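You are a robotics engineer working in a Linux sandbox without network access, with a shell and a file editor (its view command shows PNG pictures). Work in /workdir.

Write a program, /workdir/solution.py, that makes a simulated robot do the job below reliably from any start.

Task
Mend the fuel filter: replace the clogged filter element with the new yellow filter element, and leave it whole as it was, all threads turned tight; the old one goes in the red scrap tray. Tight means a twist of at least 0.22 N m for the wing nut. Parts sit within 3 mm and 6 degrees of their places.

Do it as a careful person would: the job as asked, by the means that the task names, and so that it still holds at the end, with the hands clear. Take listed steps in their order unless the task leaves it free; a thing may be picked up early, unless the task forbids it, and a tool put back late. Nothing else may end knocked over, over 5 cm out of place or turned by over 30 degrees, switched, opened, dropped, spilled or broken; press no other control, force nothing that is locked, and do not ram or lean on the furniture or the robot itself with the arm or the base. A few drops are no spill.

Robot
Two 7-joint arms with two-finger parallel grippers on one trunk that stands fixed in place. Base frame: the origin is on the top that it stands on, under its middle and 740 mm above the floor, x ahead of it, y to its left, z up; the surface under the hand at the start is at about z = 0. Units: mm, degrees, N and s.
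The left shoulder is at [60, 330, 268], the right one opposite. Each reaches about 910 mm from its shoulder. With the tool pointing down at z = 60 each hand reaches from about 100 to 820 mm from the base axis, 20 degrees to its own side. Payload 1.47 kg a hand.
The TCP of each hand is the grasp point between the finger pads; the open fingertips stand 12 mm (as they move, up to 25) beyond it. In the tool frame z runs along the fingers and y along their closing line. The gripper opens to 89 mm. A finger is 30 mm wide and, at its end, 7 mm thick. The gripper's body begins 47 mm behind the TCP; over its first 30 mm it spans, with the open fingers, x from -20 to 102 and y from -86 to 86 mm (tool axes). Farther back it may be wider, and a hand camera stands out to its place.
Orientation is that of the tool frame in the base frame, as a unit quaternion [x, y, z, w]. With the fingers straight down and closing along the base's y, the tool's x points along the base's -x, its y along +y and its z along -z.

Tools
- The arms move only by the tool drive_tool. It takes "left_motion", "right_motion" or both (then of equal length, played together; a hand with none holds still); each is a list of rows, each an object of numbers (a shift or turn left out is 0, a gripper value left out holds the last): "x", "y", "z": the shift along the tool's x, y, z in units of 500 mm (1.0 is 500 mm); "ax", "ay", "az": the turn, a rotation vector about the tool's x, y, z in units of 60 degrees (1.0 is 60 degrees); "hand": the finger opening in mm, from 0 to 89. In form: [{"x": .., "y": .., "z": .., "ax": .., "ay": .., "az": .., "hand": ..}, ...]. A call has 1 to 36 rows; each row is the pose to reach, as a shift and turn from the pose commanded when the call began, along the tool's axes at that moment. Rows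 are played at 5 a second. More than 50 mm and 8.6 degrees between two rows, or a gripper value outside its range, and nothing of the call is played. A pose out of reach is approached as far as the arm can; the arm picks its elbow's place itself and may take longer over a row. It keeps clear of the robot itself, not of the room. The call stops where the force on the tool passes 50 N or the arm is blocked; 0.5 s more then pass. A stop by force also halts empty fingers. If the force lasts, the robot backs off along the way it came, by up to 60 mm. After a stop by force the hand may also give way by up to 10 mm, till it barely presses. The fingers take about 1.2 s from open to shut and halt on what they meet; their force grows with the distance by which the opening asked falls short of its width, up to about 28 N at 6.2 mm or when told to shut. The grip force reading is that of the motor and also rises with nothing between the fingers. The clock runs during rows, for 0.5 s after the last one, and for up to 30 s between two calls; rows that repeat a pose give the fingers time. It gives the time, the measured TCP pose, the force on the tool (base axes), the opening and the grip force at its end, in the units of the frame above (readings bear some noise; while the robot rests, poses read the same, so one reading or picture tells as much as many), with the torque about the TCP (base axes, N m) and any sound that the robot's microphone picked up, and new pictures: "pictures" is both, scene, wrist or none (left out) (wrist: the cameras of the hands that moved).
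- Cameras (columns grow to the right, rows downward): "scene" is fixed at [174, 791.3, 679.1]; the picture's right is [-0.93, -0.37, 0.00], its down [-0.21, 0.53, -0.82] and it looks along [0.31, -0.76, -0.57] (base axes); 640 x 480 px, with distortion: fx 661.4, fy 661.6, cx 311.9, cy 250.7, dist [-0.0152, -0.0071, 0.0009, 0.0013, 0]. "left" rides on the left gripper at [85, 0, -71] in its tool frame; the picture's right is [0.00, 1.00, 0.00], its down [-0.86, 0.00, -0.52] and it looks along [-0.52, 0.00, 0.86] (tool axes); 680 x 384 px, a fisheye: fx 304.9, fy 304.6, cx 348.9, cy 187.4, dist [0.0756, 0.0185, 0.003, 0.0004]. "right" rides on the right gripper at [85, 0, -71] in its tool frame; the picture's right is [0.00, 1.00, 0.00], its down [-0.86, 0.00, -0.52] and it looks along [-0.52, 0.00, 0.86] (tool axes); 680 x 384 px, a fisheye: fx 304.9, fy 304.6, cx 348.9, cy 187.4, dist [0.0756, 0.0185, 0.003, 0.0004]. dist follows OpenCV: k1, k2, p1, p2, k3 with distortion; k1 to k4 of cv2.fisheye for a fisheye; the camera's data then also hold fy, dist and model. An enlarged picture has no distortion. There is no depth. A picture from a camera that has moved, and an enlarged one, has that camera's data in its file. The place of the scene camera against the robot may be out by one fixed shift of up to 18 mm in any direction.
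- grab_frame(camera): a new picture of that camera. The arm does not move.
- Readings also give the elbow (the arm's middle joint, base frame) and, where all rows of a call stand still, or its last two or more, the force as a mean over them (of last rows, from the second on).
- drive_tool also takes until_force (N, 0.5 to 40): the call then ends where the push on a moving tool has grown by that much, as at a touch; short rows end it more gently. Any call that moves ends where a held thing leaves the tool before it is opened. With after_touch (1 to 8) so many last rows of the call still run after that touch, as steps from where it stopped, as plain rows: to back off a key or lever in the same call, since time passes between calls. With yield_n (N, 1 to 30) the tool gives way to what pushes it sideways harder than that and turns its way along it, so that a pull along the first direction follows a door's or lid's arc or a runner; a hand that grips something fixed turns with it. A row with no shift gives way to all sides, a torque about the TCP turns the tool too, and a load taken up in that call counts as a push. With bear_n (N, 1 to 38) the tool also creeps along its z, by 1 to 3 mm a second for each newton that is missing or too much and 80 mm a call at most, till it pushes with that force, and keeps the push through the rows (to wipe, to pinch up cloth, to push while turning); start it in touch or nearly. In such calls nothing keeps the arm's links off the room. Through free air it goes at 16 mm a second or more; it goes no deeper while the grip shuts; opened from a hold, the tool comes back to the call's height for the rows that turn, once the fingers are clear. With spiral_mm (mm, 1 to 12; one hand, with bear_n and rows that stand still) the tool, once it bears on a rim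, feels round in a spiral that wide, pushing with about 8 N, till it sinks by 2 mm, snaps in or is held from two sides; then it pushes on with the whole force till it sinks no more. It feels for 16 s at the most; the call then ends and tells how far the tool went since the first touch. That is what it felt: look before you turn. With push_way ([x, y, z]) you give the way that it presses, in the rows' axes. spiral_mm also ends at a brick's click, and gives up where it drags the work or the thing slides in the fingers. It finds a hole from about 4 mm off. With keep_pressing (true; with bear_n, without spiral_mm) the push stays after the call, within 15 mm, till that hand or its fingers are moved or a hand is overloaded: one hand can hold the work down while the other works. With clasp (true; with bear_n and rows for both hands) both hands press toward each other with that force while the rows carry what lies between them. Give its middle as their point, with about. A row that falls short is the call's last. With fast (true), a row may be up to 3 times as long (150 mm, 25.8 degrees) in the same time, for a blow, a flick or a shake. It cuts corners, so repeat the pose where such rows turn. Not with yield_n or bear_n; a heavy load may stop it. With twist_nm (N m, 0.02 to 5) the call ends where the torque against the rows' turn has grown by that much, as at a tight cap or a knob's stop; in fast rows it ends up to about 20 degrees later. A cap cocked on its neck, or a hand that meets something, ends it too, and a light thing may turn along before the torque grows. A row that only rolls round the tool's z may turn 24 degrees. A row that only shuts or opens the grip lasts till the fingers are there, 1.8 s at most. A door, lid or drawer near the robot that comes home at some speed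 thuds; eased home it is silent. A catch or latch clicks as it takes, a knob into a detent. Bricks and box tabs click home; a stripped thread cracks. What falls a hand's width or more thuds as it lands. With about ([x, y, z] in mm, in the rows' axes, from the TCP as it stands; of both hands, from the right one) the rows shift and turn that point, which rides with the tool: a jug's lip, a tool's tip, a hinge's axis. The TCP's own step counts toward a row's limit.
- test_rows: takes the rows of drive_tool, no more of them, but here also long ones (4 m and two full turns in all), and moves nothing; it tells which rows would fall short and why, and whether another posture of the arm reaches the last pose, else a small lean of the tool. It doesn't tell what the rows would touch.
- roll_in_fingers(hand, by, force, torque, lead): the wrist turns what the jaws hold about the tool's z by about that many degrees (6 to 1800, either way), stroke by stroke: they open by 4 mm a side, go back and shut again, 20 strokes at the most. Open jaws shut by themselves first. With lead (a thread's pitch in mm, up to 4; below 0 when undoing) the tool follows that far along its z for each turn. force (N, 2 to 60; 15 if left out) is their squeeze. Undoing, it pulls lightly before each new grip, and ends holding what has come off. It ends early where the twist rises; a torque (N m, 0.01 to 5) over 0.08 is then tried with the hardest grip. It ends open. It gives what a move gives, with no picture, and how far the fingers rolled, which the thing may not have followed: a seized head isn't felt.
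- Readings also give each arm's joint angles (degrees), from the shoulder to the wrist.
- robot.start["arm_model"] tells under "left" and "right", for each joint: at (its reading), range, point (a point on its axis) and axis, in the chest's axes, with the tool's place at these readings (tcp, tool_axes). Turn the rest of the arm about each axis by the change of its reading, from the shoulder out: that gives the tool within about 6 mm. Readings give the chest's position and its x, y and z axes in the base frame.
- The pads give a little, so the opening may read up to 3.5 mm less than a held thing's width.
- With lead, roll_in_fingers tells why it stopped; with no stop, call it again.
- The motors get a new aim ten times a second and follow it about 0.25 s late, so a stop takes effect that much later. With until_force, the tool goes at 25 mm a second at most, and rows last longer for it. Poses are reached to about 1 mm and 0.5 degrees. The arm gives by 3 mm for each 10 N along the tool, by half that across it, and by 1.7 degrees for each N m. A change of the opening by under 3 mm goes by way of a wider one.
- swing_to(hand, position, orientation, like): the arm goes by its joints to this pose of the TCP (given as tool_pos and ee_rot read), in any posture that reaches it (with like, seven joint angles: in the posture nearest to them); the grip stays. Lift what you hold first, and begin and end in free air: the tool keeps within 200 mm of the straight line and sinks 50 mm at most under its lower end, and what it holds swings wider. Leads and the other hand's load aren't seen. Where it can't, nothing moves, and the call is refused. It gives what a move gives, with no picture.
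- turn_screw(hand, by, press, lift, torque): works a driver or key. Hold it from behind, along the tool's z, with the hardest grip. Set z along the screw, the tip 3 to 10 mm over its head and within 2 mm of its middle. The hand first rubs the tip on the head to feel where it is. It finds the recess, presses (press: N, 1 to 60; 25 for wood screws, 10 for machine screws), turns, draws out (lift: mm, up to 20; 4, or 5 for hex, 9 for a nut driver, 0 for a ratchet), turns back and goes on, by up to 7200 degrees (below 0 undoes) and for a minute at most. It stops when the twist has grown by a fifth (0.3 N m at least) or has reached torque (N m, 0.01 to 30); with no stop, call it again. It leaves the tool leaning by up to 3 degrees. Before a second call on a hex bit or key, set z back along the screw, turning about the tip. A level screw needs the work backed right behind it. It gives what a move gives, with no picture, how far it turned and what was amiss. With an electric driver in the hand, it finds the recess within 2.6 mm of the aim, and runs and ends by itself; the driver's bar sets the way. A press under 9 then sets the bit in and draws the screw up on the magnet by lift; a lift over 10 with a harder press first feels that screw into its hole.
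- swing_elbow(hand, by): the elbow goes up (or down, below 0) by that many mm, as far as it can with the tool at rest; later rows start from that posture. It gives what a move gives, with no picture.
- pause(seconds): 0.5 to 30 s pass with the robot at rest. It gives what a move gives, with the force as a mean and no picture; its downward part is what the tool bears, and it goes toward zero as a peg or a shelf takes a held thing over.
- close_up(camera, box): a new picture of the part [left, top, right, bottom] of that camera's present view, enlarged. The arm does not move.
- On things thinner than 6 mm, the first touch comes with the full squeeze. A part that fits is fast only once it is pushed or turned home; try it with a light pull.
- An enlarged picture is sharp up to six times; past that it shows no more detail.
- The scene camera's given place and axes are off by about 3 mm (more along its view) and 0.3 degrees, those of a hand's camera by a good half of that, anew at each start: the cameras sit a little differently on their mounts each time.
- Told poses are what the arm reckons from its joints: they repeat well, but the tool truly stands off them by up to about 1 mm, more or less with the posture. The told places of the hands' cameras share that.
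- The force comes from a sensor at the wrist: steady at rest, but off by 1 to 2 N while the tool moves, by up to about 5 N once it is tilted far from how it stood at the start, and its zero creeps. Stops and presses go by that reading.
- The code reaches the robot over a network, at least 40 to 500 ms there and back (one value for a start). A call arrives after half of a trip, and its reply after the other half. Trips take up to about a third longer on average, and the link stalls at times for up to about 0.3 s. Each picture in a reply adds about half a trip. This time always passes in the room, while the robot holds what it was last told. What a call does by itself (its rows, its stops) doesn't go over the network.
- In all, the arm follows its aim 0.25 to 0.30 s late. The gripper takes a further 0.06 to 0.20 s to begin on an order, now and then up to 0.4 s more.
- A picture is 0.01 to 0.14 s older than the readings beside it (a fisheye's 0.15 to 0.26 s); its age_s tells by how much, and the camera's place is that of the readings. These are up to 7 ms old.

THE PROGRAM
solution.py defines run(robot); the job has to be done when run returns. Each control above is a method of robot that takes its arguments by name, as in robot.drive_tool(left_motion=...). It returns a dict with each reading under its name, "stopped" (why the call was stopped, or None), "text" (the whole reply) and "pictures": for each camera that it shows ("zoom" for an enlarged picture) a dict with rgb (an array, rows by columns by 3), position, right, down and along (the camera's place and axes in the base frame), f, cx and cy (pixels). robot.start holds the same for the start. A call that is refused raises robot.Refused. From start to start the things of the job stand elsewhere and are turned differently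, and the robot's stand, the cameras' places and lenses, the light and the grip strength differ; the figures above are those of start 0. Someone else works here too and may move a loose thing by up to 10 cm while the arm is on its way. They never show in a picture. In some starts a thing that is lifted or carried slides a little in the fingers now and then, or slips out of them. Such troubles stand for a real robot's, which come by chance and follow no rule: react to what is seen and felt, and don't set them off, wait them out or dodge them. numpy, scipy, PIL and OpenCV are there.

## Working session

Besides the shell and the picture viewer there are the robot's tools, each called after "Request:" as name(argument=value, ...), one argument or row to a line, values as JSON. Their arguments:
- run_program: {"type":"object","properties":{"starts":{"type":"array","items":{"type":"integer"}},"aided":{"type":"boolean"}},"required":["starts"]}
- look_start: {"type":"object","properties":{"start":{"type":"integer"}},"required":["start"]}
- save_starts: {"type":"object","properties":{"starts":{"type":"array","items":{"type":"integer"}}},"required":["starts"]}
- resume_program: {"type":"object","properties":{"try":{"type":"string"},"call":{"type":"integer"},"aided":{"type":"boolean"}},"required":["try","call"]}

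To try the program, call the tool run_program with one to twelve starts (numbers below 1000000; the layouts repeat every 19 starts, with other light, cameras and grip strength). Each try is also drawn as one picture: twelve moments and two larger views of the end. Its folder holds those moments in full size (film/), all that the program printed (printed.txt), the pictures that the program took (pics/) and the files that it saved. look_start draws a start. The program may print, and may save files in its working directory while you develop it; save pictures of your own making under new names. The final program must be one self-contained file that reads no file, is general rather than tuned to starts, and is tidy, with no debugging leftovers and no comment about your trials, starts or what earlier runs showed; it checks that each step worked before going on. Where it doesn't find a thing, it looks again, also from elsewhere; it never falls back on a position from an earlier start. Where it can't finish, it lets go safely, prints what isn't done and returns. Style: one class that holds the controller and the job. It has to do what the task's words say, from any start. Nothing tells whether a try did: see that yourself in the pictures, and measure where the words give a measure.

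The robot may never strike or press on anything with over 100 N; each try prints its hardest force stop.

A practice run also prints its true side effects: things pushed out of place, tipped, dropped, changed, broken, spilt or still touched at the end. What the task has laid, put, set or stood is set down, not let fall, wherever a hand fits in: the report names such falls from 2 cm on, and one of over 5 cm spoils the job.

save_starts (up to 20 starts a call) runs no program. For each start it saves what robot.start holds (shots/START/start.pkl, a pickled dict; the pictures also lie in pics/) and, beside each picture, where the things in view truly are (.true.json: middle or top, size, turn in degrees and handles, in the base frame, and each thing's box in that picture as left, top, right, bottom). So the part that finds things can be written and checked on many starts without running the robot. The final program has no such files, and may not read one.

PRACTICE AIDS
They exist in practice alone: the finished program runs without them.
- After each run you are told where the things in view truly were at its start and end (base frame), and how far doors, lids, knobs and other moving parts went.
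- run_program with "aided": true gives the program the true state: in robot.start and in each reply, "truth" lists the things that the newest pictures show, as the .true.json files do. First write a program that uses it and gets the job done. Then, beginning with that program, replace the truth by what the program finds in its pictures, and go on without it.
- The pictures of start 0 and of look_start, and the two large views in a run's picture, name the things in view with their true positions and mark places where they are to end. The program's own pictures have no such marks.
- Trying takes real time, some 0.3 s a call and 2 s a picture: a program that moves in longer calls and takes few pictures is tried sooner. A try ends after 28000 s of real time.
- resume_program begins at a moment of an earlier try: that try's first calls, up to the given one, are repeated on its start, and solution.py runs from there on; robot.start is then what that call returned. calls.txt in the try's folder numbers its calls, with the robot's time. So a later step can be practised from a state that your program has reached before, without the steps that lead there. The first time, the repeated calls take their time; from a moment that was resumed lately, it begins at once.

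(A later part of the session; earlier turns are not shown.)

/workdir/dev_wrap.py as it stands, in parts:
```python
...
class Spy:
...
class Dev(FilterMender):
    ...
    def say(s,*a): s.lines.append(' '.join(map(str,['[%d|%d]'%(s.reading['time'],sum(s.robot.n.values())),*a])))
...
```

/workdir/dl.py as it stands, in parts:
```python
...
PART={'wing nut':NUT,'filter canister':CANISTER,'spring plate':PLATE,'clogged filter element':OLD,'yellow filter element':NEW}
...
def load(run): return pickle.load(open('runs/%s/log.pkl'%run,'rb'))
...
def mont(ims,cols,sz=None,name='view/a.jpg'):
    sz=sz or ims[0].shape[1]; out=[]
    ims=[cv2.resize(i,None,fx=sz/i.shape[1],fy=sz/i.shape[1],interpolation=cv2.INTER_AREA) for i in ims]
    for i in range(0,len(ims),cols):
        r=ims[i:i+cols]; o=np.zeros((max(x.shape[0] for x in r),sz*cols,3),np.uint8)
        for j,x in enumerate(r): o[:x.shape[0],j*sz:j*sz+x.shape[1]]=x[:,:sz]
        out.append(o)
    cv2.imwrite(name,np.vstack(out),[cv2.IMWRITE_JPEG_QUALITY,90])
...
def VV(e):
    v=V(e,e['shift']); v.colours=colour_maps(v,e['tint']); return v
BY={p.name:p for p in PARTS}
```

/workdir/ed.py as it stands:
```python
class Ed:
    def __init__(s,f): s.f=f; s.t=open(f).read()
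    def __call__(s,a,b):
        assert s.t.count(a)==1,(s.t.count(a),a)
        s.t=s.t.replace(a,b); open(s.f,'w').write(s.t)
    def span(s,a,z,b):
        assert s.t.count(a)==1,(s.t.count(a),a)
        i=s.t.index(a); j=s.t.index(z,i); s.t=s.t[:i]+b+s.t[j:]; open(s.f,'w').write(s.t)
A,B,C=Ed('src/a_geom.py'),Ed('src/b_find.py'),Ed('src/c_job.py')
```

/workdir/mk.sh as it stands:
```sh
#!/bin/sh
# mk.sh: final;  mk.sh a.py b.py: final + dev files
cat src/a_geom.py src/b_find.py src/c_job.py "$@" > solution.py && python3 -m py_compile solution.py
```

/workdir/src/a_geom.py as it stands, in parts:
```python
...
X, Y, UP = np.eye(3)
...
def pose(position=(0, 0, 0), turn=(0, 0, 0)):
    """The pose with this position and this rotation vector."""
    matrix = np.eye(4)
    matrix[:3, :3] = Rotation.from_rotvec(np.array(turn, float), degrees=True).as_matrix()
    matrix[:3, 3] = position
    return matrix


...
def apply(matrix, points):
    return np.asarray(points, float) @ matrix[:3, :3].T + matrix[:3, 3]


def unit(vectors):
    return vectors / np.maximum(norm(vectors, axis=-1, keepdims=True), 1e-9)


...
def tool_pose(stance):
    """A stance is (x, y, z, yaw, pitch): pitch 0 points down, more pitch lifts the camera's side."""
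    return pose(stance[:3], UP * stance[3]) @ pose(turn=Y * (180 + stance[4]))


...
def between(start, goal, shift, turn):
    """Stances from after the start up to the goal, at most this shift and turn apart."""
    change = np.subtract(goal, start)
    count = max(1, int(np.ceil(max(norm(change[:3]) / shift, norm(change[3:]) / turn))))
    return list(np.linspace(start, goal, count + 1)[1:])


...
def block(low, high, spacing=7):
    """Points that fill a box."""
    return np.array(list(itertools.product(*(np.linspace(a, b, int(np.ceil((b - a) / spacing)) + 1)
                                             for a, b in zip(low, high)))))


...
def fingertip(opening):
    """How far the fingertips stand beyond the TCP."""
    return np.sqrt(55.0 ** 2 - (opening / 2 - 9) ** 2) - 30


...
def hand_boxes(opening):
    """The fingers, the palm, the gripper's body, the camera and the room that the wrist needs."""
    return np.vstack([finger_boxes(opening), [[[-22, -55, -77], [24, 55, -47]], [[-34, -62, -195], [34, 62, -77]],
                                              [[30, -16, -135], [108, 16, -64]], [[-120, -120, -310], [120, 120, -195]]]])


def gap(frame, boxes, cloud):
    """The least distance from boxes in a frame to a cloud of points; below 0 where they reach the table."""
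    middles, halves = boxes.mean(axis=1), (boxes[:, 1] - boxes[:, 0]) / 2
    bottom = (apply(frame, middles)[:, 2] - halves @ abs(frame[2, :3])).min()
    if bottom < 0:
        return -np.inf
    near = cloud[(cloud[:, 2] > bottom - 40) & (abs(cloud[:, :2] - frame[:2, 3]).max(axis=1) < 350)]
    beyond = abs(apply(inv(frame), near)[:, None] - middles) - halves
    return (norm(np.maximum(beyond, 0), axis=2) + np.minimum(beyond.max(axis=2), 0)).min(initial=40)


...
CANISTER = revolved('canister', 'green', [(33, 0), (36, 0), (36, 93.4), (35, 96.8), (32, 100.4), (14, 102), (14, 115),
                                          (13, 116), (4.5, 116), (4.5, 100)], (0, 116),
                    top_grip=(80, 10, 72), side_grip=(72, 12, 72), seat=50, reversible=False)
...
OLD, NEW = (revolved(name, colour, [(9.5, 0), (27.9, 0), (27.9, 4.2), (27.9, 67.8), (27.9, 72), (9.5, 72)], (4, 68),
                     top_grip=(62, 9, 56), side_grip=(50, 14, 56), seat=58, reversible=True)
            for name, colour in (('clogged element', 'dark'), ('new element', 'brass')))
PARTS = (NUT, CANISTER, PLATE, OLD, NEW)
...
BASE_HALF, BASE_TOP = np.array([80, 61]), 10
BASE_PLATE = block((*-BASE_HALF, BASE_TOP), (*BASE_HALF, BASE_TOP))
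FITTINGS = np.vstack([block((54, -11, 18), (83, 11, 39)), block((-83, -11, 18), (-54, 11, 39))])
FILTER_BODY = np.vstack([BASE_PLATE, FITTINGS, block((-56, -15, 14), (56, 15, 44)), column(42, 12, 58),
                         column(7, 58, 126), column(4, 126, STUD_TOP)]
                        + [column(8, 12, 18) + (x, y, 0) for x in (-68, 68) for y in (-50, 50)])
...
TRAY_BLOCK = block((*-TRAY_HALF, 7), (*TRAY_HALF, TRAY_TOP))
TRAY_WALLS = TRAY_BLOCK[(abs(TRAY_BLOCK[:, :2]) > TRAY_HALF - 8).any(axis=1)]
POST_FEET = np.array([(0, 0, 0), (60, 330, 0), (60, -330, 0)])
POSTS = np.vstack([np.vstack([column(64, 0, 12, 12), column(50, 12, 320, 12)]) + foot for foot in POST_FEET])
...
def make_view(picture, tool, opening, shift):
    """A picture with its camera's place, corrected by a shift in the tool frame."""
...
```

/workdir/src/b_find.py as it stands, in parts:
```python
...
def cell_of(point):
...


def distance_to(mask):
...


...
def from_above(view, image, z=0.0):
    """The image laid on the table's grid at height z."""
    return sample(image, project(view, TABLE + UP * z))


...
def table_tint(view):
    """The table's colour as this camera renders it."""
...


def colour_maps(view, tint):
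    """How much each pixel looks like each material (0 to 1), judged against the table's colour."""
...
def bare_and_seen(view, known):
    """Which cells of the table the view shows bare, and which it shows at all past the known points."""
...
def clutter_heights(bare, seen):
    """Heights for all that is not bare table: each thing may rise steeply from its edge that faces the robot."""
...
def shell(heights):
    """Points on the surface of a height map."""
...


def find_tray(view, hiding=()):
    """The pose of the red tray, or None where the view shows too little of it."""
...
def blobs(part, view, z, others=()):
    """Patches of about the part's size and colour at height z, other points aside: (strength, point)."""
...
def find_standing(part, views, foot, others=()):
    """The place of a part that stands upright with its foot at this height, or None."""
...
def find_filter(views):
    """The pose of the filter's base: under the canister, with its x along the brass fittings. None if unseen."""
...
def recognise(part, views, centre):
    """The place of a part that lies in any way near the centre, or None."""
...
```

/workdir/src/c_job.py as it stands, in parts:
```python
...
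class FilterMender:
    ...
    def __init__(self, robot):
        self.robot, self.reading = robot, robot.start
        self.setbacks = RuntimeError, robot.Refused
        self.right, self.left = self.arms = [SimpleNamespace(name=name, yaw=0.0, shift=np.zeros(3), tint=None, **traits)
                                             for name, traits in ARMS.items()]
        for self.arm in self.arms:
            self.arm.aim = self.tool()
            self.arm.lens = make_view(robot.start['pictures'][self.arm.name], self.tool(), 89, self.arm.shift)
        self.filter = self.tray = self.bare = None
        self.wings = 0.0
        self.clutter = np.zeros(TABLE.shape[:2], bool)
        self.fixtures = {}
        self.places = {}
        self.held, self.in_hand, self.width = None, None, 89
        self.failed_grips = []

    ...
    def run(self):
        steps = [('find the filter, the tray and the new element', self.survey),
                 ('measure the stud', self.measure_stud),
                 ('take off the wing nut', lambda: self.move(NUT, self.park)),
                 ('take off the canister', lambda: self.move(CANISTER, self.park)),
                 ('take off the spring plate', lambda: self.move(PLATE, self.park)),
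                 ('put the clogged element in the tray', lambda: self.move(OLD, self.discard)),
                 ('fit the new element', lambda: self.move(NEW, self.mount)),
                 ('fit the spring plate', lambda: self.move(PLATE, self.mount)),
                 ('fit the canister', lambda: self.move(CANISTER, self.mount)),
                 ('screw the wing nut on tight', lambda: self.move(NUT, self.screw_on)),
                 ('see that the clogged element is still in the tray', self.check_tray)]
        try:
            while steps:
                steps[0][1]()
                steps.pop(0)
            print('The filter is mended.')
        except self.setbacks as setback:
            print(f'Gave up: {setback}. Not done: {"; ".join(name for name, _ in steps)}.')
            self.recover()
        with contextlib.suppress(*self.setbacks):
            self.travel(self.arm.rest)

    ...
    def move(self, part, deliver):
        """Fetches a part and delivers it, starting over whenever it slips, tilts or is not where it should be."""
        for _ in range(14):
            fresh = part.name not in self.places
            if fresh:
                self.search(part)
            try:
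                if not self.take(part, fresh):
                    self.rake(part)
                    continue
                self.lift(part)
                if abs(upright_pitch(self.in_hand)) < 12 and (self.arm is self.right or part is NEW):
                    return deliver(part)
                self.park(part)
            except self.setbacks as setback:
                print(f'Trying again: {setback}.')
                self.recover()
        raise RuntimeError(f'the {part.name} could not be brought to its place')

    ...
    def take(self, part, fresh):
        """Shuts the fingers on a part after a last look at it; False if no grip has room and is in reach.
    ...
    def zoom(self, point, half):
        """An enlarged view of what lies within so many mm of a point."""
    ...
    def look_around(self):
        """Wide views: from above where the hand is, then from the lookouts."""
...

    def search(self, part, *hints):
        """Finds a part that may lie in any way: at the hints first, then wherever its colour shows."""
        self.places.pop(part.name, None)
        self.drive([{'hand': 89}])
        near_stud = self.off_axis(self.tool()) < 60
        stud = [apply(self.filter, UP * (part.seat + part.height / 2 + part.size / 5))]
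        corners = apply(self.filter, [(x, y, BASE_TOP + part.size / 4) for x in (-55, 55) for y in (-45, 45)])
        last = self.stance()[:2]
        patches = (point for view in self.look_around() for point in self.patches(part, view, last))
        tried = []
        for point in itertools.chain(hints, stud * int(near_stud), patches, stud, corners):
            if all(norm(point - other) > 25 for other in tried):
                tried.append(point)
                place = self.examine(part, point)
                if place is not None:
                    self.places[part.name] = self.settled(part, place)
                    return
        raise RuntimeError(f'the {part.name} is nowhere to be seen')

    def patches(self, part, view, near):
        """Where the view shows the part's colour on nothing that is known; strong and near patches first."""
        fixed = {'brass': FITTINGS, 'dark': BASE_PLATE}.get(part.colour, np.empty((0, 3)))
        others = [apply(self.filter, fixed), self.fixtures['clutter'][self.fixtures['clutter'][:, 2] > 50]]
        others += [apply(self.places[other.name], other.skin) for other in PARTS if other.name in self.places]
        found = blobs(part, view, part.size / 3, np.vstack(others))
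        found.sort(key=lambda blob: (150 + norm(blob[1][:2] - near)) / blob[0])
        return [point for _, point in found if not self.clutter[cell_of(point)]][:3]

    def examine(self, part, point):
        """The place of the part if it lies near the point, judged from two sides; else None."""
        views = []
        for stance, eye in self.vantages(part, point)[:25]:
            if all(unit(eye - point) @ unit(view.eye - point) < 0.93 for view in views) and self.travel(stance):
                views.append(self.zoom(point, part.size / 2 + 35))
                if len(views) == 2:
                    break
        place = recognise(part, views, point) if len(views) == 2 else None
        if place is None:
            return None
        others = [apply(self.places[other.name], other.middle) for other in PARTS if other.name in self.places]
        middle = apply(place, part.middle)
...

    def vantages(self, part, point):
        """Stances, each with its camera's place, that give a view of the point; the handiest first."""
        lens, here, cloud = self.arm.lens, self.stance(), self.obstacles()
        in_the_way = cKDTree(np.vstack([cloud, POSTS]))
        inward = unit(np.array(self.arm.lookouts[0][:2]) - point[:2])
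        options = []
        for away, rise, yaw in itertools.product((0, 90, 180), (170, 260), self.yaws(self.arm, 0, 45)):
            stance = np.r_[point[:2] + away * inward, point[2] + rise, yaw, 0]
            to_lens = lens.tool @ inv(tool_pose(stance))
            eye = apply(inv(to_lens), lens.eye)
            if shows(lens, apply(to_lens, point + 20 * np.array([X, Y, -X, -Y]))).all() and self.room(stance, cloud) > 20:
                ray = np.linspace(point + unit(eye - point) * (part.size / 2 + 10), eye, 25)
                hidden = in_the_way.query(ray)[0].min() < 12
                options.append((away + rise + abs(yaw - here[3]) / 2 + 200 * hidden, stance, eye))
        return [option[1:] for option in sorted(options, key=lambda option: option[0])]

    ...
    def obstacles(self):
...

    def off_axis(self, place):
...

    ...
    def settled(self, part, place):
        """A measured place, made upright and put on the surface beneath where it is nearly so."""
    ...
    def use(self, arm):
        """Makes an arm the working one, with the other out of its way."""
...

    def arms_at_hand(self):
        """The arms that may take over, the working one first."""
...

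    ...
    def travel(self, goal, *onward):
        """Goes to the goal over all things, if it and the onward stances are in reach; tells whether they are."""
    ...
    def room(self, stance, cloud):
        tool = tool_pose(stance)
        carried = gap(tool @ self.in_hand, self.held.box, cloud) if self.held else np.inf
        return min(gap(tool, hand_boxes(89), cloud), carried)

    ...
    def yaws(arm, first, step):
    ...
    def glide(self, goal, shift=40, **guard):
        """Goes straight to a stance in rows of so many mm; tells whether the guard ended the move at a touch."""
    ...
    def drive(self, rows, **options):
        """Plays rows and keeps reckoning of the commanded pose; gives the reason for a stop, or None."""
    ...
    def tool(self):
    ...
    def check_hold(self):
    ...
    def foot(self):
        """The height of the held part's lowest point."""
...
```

View /workdir/view/a.jpg

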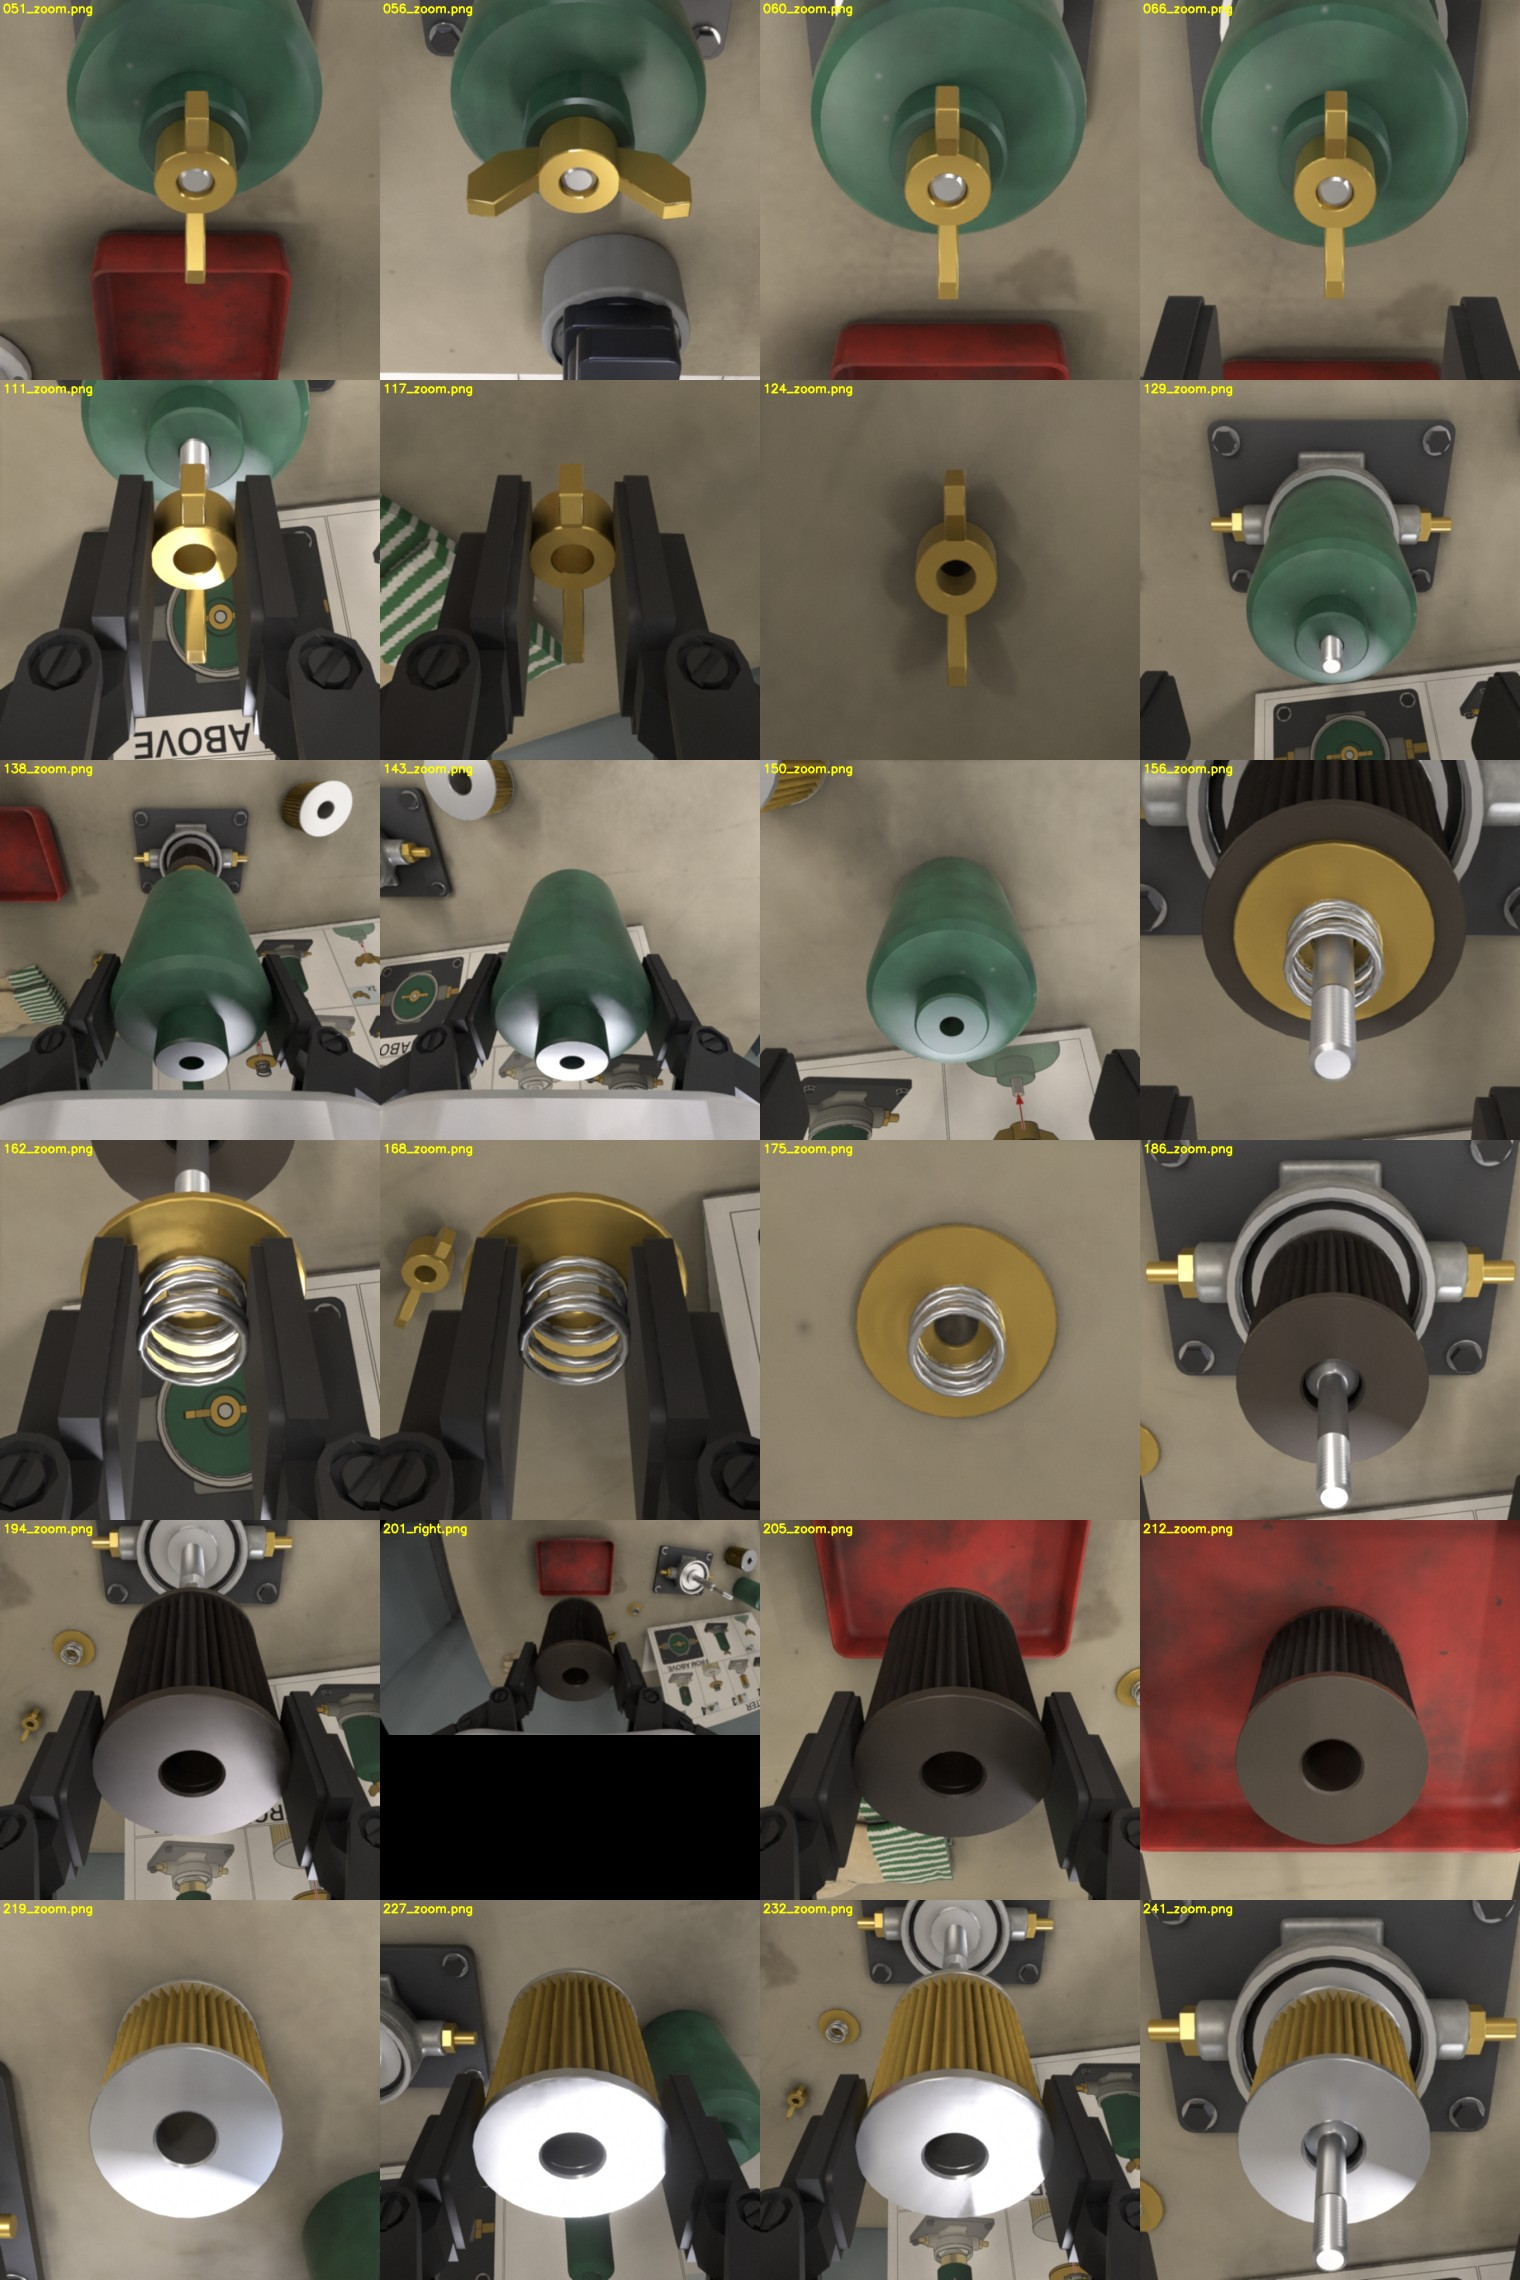

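```bash
cd /workdir && cat t12.py | head -30; ls runs/019_start1003/pics | head -14; cat runs/019_start1003/pics/0*_right.json | head -c 900; python - <<'E'
from dl import *
F=pose((255,30,0),-90*UP); cloud=np.vstack([apply(F,FILTER_BODY),apply(pose((255,30,58)),OLD.skin)])
for w in (89,37):
    print(w,[round(gap(tool_pose(s),hand_boxes(w),cloud),1) for s in between((370,-90,150,0,0),(255,30,202.6,0,0),12,15)])
E
```

```text
exec(open('dl.py').read())
ims=[]
for r in sys.argv[1:]:
    L=load(r); vs=[VV(e) for e in L[:2]]; T={}
    for e in L: T={**e['truth'],**T}
    base=find_filter(vs); known=[apply(base,FILTER_BODY),POSTS]+[apply(P,BY[n].skin) for n,P in L[2]['places'].items()]
    tray=find_tray(vs[1],np.vstack(known)); known=np.vstack(known+[apply(tray,TRAY_BLOCK)])
    bs=[bare_and_seen(v,known) for v in vs]; bare,seen=np.any(bs,axis=0); H=clutter_heights(bare,seen)
    o=T['leaflet']; P=apply(pose([*o['centre'][:2],0],UP*o['yaw']),np.array([[1,1,0],[1,-1,0],[-1,-1,0],[-1,1,0]])*np.array(o['size'])/2)
    for v,(b,s) in zip(vs,bs):
        im=from_above(v,v.rgb)[:,:,::-1].copy(); im[s&~b]=im[s&~b]//2+np.uint8([0,0,120]); im[~s]//=3; ims.append(im)
    im=from_above(vs[1],vs[1].rgb)[:,:,::-1].copy(); im[H>0]=im[H>0]//2; im[...,2]+=(H*0.45).astype(np.uint8); ims.append(im)
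    for im in ims[-3:]: cv2.polylines(im,[((P[:,:2]-TABLE[0,0,:2])/CELL)[:,::-1].astype(np.int32)],True,(0,255,255),1)
mont(ims,3,600)
000_left.json
000_left.png
000_right.json
000_right.png
000_scene.json
000_scene.png
004_left.json
004_left.png
008_left.json
008_left.png
013_right.json
013_right.png
017_right.json
017_right.png
{"position": [276.7, -148.8, 525.7], "right": [-0.0014, 1.0, 0.0004], "down": [0.8552, 0.001, 0.5183], "along": [0.5183, 0.0011, -0.8552], "f": 304.9, "cx": 348.9, "cy": 187.4, "fy": 304.6, "dist": [0.0756, 0.0185, 0.003, 0.0004], "model": "fisheye", "age_s": 0.187}{"position": [235.9, -140.0, 490.1], "right": [0.0011, 1.0, 0.0029], "down": [0.9601, -0.0019, 0.2798], "along": [0.2798, 0.0026, -0.9601], "f": 304.9, "cx": 348.9, "cy": 187.4, "fy": 304.6, "dist": [0.0756, 0.0185, 0.003, 0.0004], "model": "fisheye", "age_s": 0.194}{"position": [235.9, -140.0, 490.1], "right": [0.0011, 1.0, 0.003], "down": [0.9601, -0.0019, 0.2798], "along": [0.2799, 0.0026, -0.9601], "f": 304.9, "cx": 348.9, "cy": 187.4, "fy": 304.6, "dist": [0.0756, 0.0185, 0.003, 0.0004], "model": "fisheye", "age_s": 0.175}89 [np.float64(40.0), np.float64(40.0), np.float64(40.0), np.float64(40.0), np.float64(40.0), np.float64(40.0), np.float64(38.2), np.float64(34.7), np.float64(27.0), np.float64(19.8), np.float64(16.0), np.float64(18.3), np.float64(25.4), np.float64(34.0), np.float64(40.0)]
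37 [np.float64(40.0), np.float64(40.0), np.float64(40.0), np.float64(40.0), np.float64(40.0), np.float64(40.0), np.float64(38.2), np.float64(32.0), np.float64(29.4), np.float64(20.2), np.float64(11.7), np.float64(4.0), np.float64(-1.1), np.float64(6.5), np.float64(14.6)]
```

```bash
cd /workdir && rm -f view/a.jpg && cat >> dl.py <<'E'
import json
def pic_view(f,opening=89,tint=None):
    j=json.load(open(f[:-3]+'json')); j['rgb']=cv2.imread(f)[:,:,::-1].copy(); j['position']=np.array(j['position'])
    Rc=np.array([j['right'],j['down'],j['along']]).T; Rt=np.array([[0,1,0],[-0.855,0,-0.518],[-0.518,0,0.855]]).T
    T=np.eye(4); T[:3,:3]=Rc@Rt.T; T[:3,3]=j['position']-T[:3,:3]@[85,0,-71]
    v=make_view(j,T,opening,np.zeros(3)); v.tint=table_tint(v) if tint is None else tint; v.colours=colour_maps(v,v.tint); return v
def survey_views(run):
    fs=[f for f in sorted(glob.glob('runs/%s/pics/*.png'%run)) if '000_' not in f and 'zoom' not in f][:4]
    a=pic_view(fs[0],0); b=pic_view(fs[1],89,a.tint); c=pic_view(fs[2],0); d=pic_view(fs[3],89,c.tint); return [a,b,c,d]
E
cat > t21.py <<'E'
from dl import *
ims=[]
for r in sys.argv[1:]:
    vs=survey_views(r); base=find_filter(vs); known=[apply(base,FILTER_BODY),POSTS,apply(base@pose(UP*50),CANISTER.skin)]
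    tray=find_tray(vs[3],np.vstack(known)); el=find_standing(NEW,vs,0,apply(base,FITTINGS)); known=np.vstack(known+[apply(tray,TRAY_BLOCK),apply(el,NEW.skin)])
    bare,seen=np.any([bare_and_seen(v,known) for v in vs],axis=0); H=clutter_heights(bare,seen)
    for v in (vs[0],vs[2]):
        im=from_above(v,v.rgb)[:,:,::-1].copy(); ims.append(im)
    im=from_above(vs[2],vs[2].rgb)[:,:,::-1].copy(); im[H>0]=im[H>0]//2; im[...,2]+=(H*0.45).astype(np.uint8); im[~seen,0]=200; ims.append(im)
    for im in ims[-3:]:
        for x in (600,700): im[int((x+160)/4),::4]=(0,255,255)
mont(ims,3,520)
E
python t21.py 019_start1001 019_start1002 019_start1003 019_start1004
```

```text
(no output)
```

View /workdir/view/a.jpg

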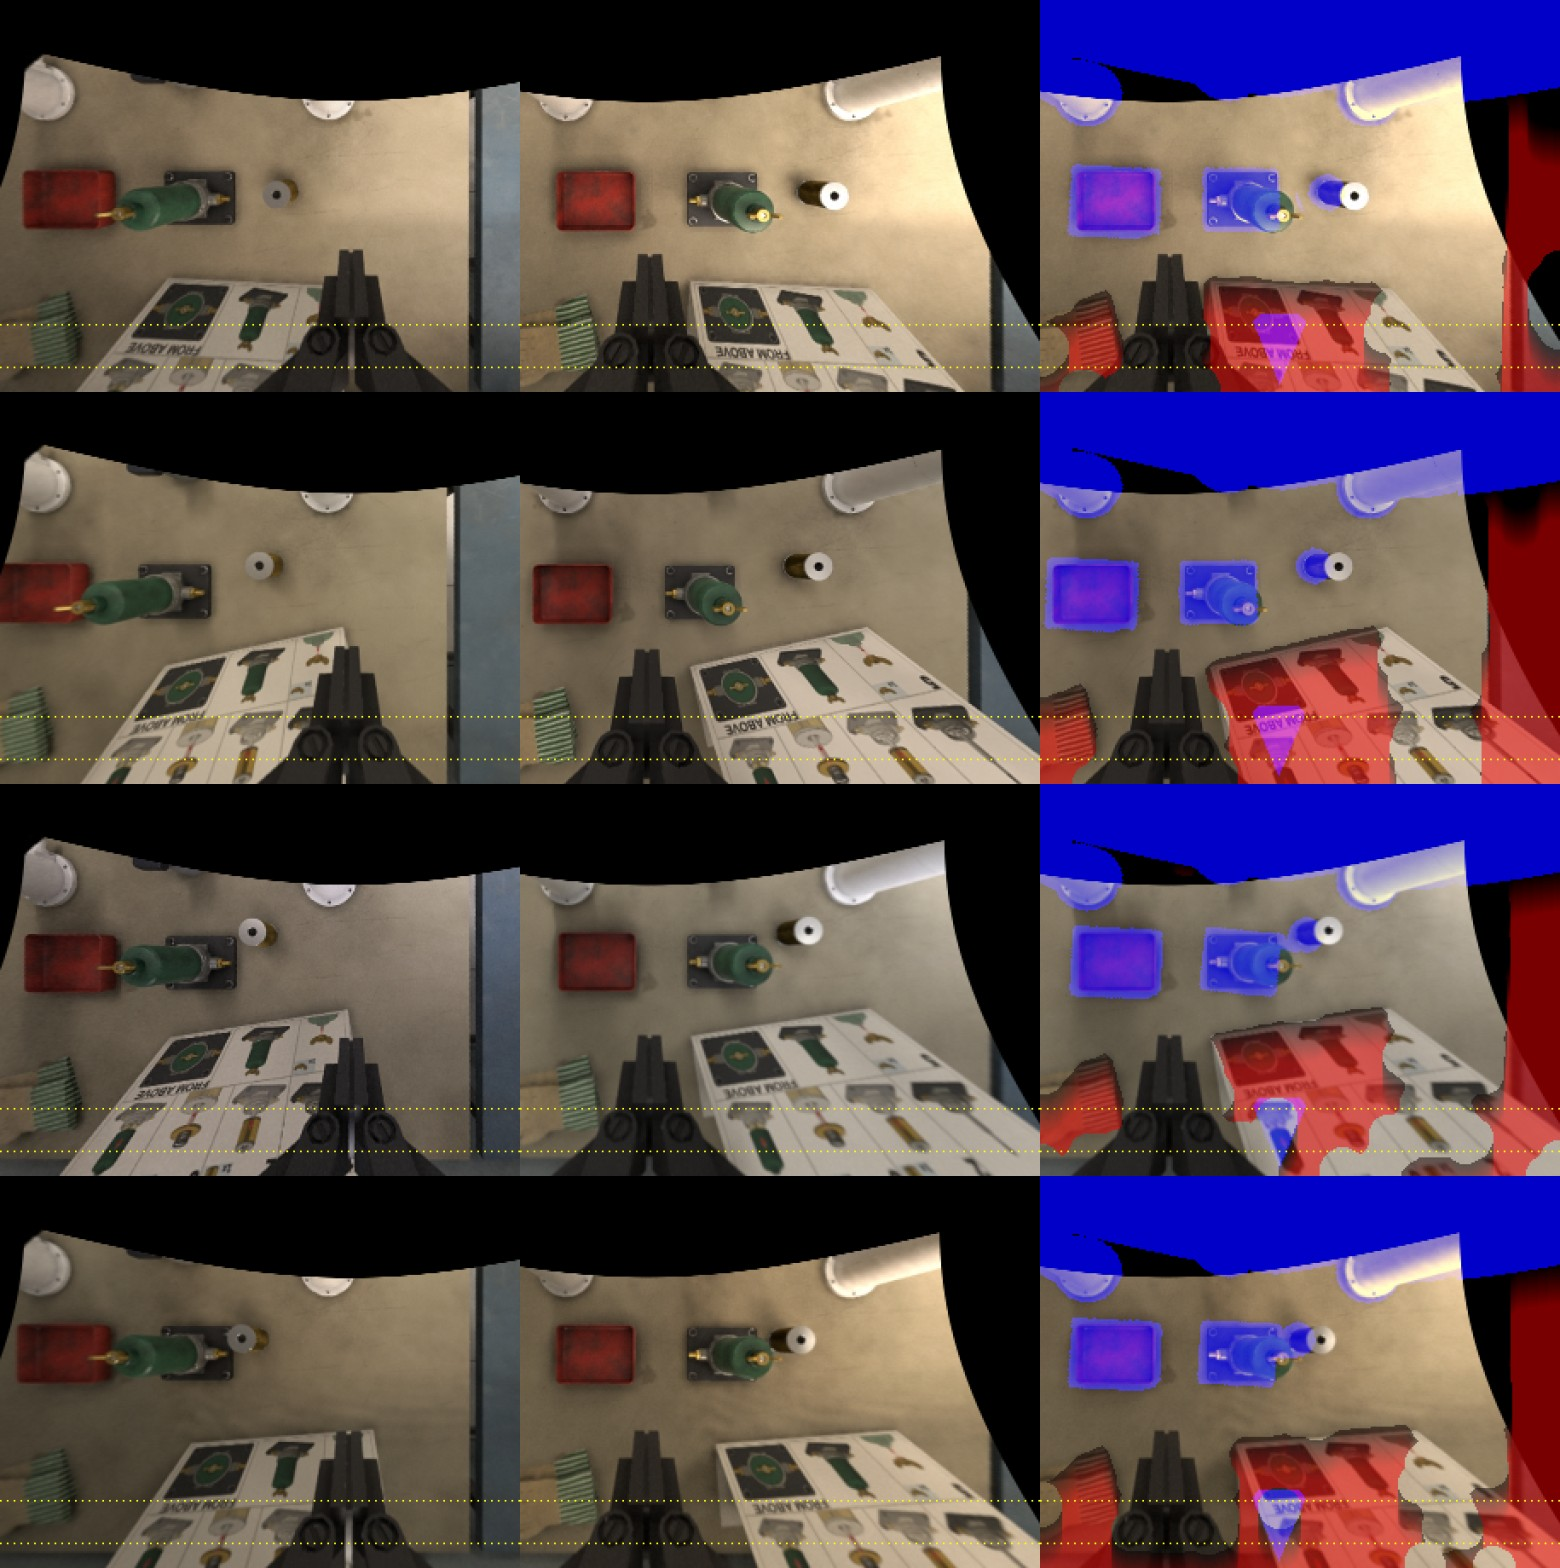

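```bash
cd /workdir && cat > t22.py <<'E'
from dl import *
from collections import defaultdict
T=defaultdict(list);Fa=defaultdict(list)
for r in ['016_start0','016_start10','017_start0','017_start11','017_start17','017_start3']:
    L=load(r); vs=[VV(e) for e in L[:4]]
    base=find_filter(vs); known=[apply(base,FILTER_BODY),POSTS]+[apply(P,BY[n].skin) for n,P in L[5]['places'].items()]
    tray=find_tray(vs[3],np.vstack(known)); known=np.vstack(known+[apply(tray,TRAY_BLOCK)])
    bare,seen=np.any([bare_and_seen(v,known) for v in vs],axis=0); H=clutter_heights(bare,seen); sh=shell(H); cl=distance_to(H==0)>15
    for e in L[4:]:
        if e['pic'].get('model')!='fisheye': continue
        v=VV(e)
        for name,part in PART.items():
            o=e['truth'].get(name)
            if not o or e['held']==part.name: continue
            c=np.array(o['centre'])
            if c[2]>70: continue
            fixed={'brass':FITTINGS,'dark':BASE_PLATE}.get(part.colour,np.empty((0,3)))
            others=[apply(base,fixed),sh[sh[:,2]>50]]+[apply(P,BY[n].skin) for n,P in e['places'].items() if n!=part.name]
            if e['held']: others.append(apply(e['tool']@e['in_hand'],BY[e['held']].skin))
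            bl=[(s,p) for s,p in blobs(part,v,part.size/3,np.vstack(others)) if not cl[cell_of(p)] and p[0]<690]
            t=[s for s,p in bl if norm(p[:2]-c[:2])<45]; f=[s for s,p in bl if norm(p[:2]-c[:2])>=45]
            T[name].append(round(float(max(t,default=0)),2)); Fa[name].append(round(float(max(f,default=0)),2))
for n in T: print(n,'\n true',sorted(T[n]),'\n false',sorted(Fa[n]))
E
python t22.py
```

```text
Traceback (most recent call last):
  File "/workdir/t22.py", line 7, in <module>
    tray=find_tray(vs[3],np.vstack(known)); known=np.vstack(known+[apply(tray,TRAY_BLOCK)])
                                                                   ~~~~~^^^^^^^^^^^^^^^^^
  File "<string>", line 37, in apply
TypeError: 'NoneType' object is not subscriptable
```

```bash
cd /workdir && sed -i "s/tray=find_tray(vs\[3\],np.vstack(known));/tray=next(t for t in (find_tray(v,np.vstack(known)) for v in vs[::-1]) if t is not None);/; s/vs=\[VV(e) for e in L\[:4\]\]/vs=[VV(e) for e in L[:4] if e['pic'].get('model')=='fisheye']/" t22.py && python t22.py
```

```text
wing nut 
 true [0.0, 0.21, 0.3, 0.3, 0.31, 0.31, 0.31, 0.31, 0.31, 0.31, 0.31, 0.31, 0.32, 0.32, 0.32, 0.32, 0.32, 0.33, 0.33, 0.33, 0.33, 0.33, 0.34, 0.34, 0.35, 0.47, 0.48, 0.48, 0.48, 0.48, 0.48, 0.48, 0.48, 0.48] 
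 false [0.0, 0.0, 0.0, 0.0, 0.0, 0.0, 0.0, 0.0, 0.0, 0.0, 0.0, 0.0, 0.0, 0.0, 0.0, 0.0, 0.0, 0.0, 0.0, 0.0, 0.0, 0.11, 0.12, 0.15, 0.35, 0.55, 0.55, 0.56, 0.56, 0.56, 0.56, 0.56, 0.56, 0.56]
filter canister 
 true [0.0, 0.0, 0.0, 0.0, 0.0, 0.0, 0.0, 0.0, 0.0, 0.0, 0.19, 0.22, 0.23, 0.35, 0.49, 0.49, 0.49, 0.49, 0.49, 0.49, 0.49, 0.49, 0.49, 0.49, 0.52] 
 false [0.0, 0.0, 0.0, 0.06, 0.06, 0.07, 0.07, 0.07, 0.07, 0.07, 0.07, 0.07, 0.11, 0.2, 0.26, 0.32, 0.39, 0.39, 0.39, 0.39, 0.39, 0.39, 0.39, 0.4, 0.4]
spring plate 
 true [0.0, 0.17, 0.17, 0.18, 0.18, 0.18, 0.19, 0.19, 0.19, 0.2, 0.2, 0.21, 0.25, 0.3, 0.3, 0.3, 0.3, 0.31, 0.31, 0.31, 0.31, 0.31, 0.32, 0.34, 0.34] 
 false [0.0, 0.0, 0.0, 0.0, 0.0, 0.0, 0.0, 0.0, 0.0, 0.0, 0.0, 0.0, 0.15, 0.15, 0.2, 0.41, 0.48, 0.48, 0.48, 0.48, 0.48, 0.48, 0.49, 0.49, 0.49]
yellow filter element 
 true [0.0, 0.0, 0.0, 0.0, 0.0, 0.0, 0.0, 0.0, 0.0, 0.0, 0.0, 0.0, 0.0, 0.0, 0.0, 0.0, 0.0, 0.05, 0.19, 0.3, 0.45, 0.47, 0.47, 0.47, 0.47, 0.47, 0.47, 0.47, 0.47, 0.47, 0.48, 0.51, 0.51, 0.51] 
 false [0.0, 0.0, 0.0, 0.0, 0.0, 0.0, 0.0, 0.0, 0.0, 0.0, 0.0, 0.0, 0.0, 0.0, 0.04, 0.04, 0.04, 0.05, 0.05, 0.06, 0.14, 0.14, 0.15, 0.15, 0.15, 0.15, 0.17, 0.18, 0.18, 0.18, 0.18, 0.19, 0.19, 0.19]
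clogged filter element 
 true [0.0, 0.0, 0.0, 0.0, 0.0, 0.0, 0.0, 0.0, 0.0, 0.0, 0.09, 0.11, 0.11, 0.12, 0.12, 0.12, 0.12, 0.12, 0.12, 0.13, 0.13, 0.13, 0.13, 0.47] 
 false [0.0, 0.0, 0.0, 0.0, 0.0, 0.0, 0.0, 0.0, 0.0, 0.04, 0.05, 0.05, 0.15, 0.16, 0.26, 0.26, 0.26, 0.26, 0.26, 0.26, 0.27, 0.27, 0.27, 0.38]
```

```bash
cd /workdir && python - <<'E'
from ed import *
A('''def gap(frame, boxes, cloud):''','''HAND_AT_ANY_OPENING = np.vstack([hand_boxes(89), [[[-15, -52, -47], [15, 52, fingertip(18)]]]])


def gap(frame, boxes, cloud):''')
A('''POST_FEET = ''','''BENCH_DEPTH = 720
WALL = block((BENCH_DEPTH, -560, 0), (BENCH_DEPTH, 780, 560), 20)
POST_FEET = ''')
C('''        return min(gap(tool, hand_boxes(89), cloud), carried)''','''        return min(gap(tool, HAND_AT_ANY_OPENING, cloud), carried)''')
C('''        self.fixtures = {}
''','''        self.fixtures = {'wall': WALL}
''')
C.span('''    def search(self, part, *hints):''','''    def vantages(self, part, point):''','''    def search(self, part, *hints):
        """Finds a part that may lie in any way, at the hints first."""
        self.places.pop(part.name, None)
        tried = []
        for point in itertools.chain(hints, self.likely_points(part)):
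            if all(norm(point - other) > 25 for other in tried):
                tried.append(point)
                place = self.examine(part, point)
                if place is not None:
                    self.places[part.name] = self.settled(part, place)
                    return
        raise LookupError(f'the {part.name} is nowhere to be seen')

    def likely_points(self, part):
        """Where a lost part may be: on the stud, at clear patches of its colour, at faint ones, or close by the filter."""
        stud, last, faint = apply(self.filter, UP * (part.seat + part.height / 2 + part.size / 5)), self.stance()[:2], []
        if self.off_axis(self.tool()) < 60:
            yield stud
        for view in self.look_around():
            patches = sorted(self.patches(part, view), key=lambda patch: (150 + norm(patch[1][:2] - last)) / patch[0])
            faint += [patch for patch in patches if patch[0] <= 0.15]
            yield from [point for strength, point in patches if strength > 0.15][:3]
        yield stud
        yield from [point for _, point in sorted(faint, key=lambda patch: -patch[0])[:6]]
        yield from apply(self.filter, [(x, y, BASE_TOP + part.size / 4) for x in (-55, 55) for y in (-45, 45)])

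    def patches(self, part, view):
        """Where the view shows the part's colour on nothing that is known: (strength, point)."""
        fixed = {'brass': FITTINGS, 'dark': BASE_PLATE}.get(part.colour, np.empty((0, 3)))
        others = [apply(self.filter, fixed), self.fixtures['clutter'][self.fixtures['clutter'][:, 2] > 50]]
        others += [apply(self.places[other.name], other.skin) for other in PARTS if other.name in self.places]
        return [(strength, point) for strength, point in blobs(part, view, part.size / 3, np.vstack(others))
                if point[0] < BENCH_DEPTH and not self.clutter[cell_of(point)]]

    def examine(self, part, point):
        """The place of the part if it lies near the point, judged from two sides; else None."""
        views = []
        for arm in self.arms_at_hand():
            for stance, eye in self.vantages(arm, part, point)[:20]:
                if len(views) < 2 and all(unit(eye - point) @ unit(view.eye - point) < 0.93 for view in views):
                    self.use(arm)
                    if self.travel(stance):
                        self.drive([{'hand': 89}])
                        views.append(self.zoom(point, part.size / 2 + 35))
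        place = recognise(part, views, point) if len(views) == 2 else None
        if place is None:
            return None
        others = [apply(self.places[other.name], other.middle) for other in PARTS if other.name in self.places]
        middle = apply(place, part.middle)
        return None if self.clutter[cell_of(middle)] or any(norm(middle - other) < 15 for other in others) else place

''')
C('''    def vantages(self, part, point):''','''    def vantages(self, arm, part, point):''')
C('''        lens, here, cloud = self.arm.lens, self.stance(), self.obstacles()''','''        lens, cloud = arm.lens, self.obstacles()''')
C('''np.array(self.arm.lookouts[0][:2]) - point[:2])''','''np.array(arm.lookouts[0][:2]) - point[:2])''')
C('''(170, 260), self.yaws(self.arm, 0, 45)):''','''(170, 260), self.yaws(arm, 0, 45)):''')
C('''abs(yaw - here[3]) / 2''','''abs(yaw - arm.yaw) / 2''')
C('''        for _ in range(14):
            fresh = part.name not in self.places
            if fresh:
                self.search(part)
            try:
                if not self.take(part, fresh):''','''        for _ in range(14):
            try:
                fresh = part.name not in self.places
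                if fresh:
                    self.search(part)
                if not self.take(part, fresh):''')
C('''        except self.setbacks as setback:
            print(f'Gave up''','''        except (*self.setbacks, LookupError) as setback:
            print(f'Gave up''')
E
grep -n "look_around\|self.search\|obstacles()" src/c_job.py
```

```text
68:        more = self.look_around()
73:        known = np.vstack([self.obstacles(), apply(self.tray, TRAY_BLOCK), POSTS])
84:        trays = (find_tray(view, self.obstacles()) for view in reversed(views))
126:                    self.search(part)
154:            self.search(OLD)
280:        cloud, place, found = self.obstacles(), self.places[part.name], []
309:        skin, cloud = apply(place, part.skin), self.obstacles()
332:                    return self.search(part, apply(place, part.middle) + 0.7 * way)
353:            self.search(part, apply(place, part.middle))
357:        cloud, needed = self.obstacles(), np.clip(upright_pitch(self.in_hand), PITCHES[0], PITCHES[-1])
395:        cloud = np.vstack([self.obstacles(), apply(self.tray, TRAY_BLOCK), POSTS, *ways])
444:    def look_around(self):
491:        for view in self.look_around():
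519:        for view in self.look_around():
554:        lens, cloud = arm.lens, self.obstacles()
630:        start, goal, cloud = self.stance(), np.array(goal, float), self.obstacles()
```

```bash
cd /workdir && python - <<'E'
from ed import *
C('''                passed = [first] + [stance for''','''                passed = [stance for''')
E
cat > y2.py <<'E'
# dev: forced drops during lateral carries
class Chaos(Dev):
    rng=None; done=None; P=0.45
    def cruise(s,goal):
        here=s.stance(); d=norm((goal-here)[:2])
        if s.rng is None: s.rng=np.random.default_rng(int(s.robot.start['pictures']['right']['rgb'].sum())); s.done=set()
        if s.held and d>80:
            key=(s.held.name,s.off_axis(s.tool())<40)
            if key not in s.done:
                s.done.add(key)
                if s.rng.random()<s.P:
                    s.glide(here+(goal-here)*s.rng.uniform(0.1,0.9)); s.say('DROP',s.held.name,s.stance().round(),'foot',round(s.foot()))
                    s.drive([{'hand':min(s.width+25,89)}]); s.drive([{'hand':0}]); s.check_hold()
        super().cruise(goal)
def run(robot):
    d=Chaos(Spy(robot)); t0=time.process_time()
    try: d.run()
    except Exception: traceback.print_exc()
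    d.say(d.robot.n,'cpu',round(time.process_time()-t0)); pickle.dump(d.log,open('log.pkl','wb')); open('log.txt','w').write('\n'.join(d.lines)+'\n')
E
./mk.sh dev_wrap.py y2.py && python -c "import solution"
```

```text
(no output)
```

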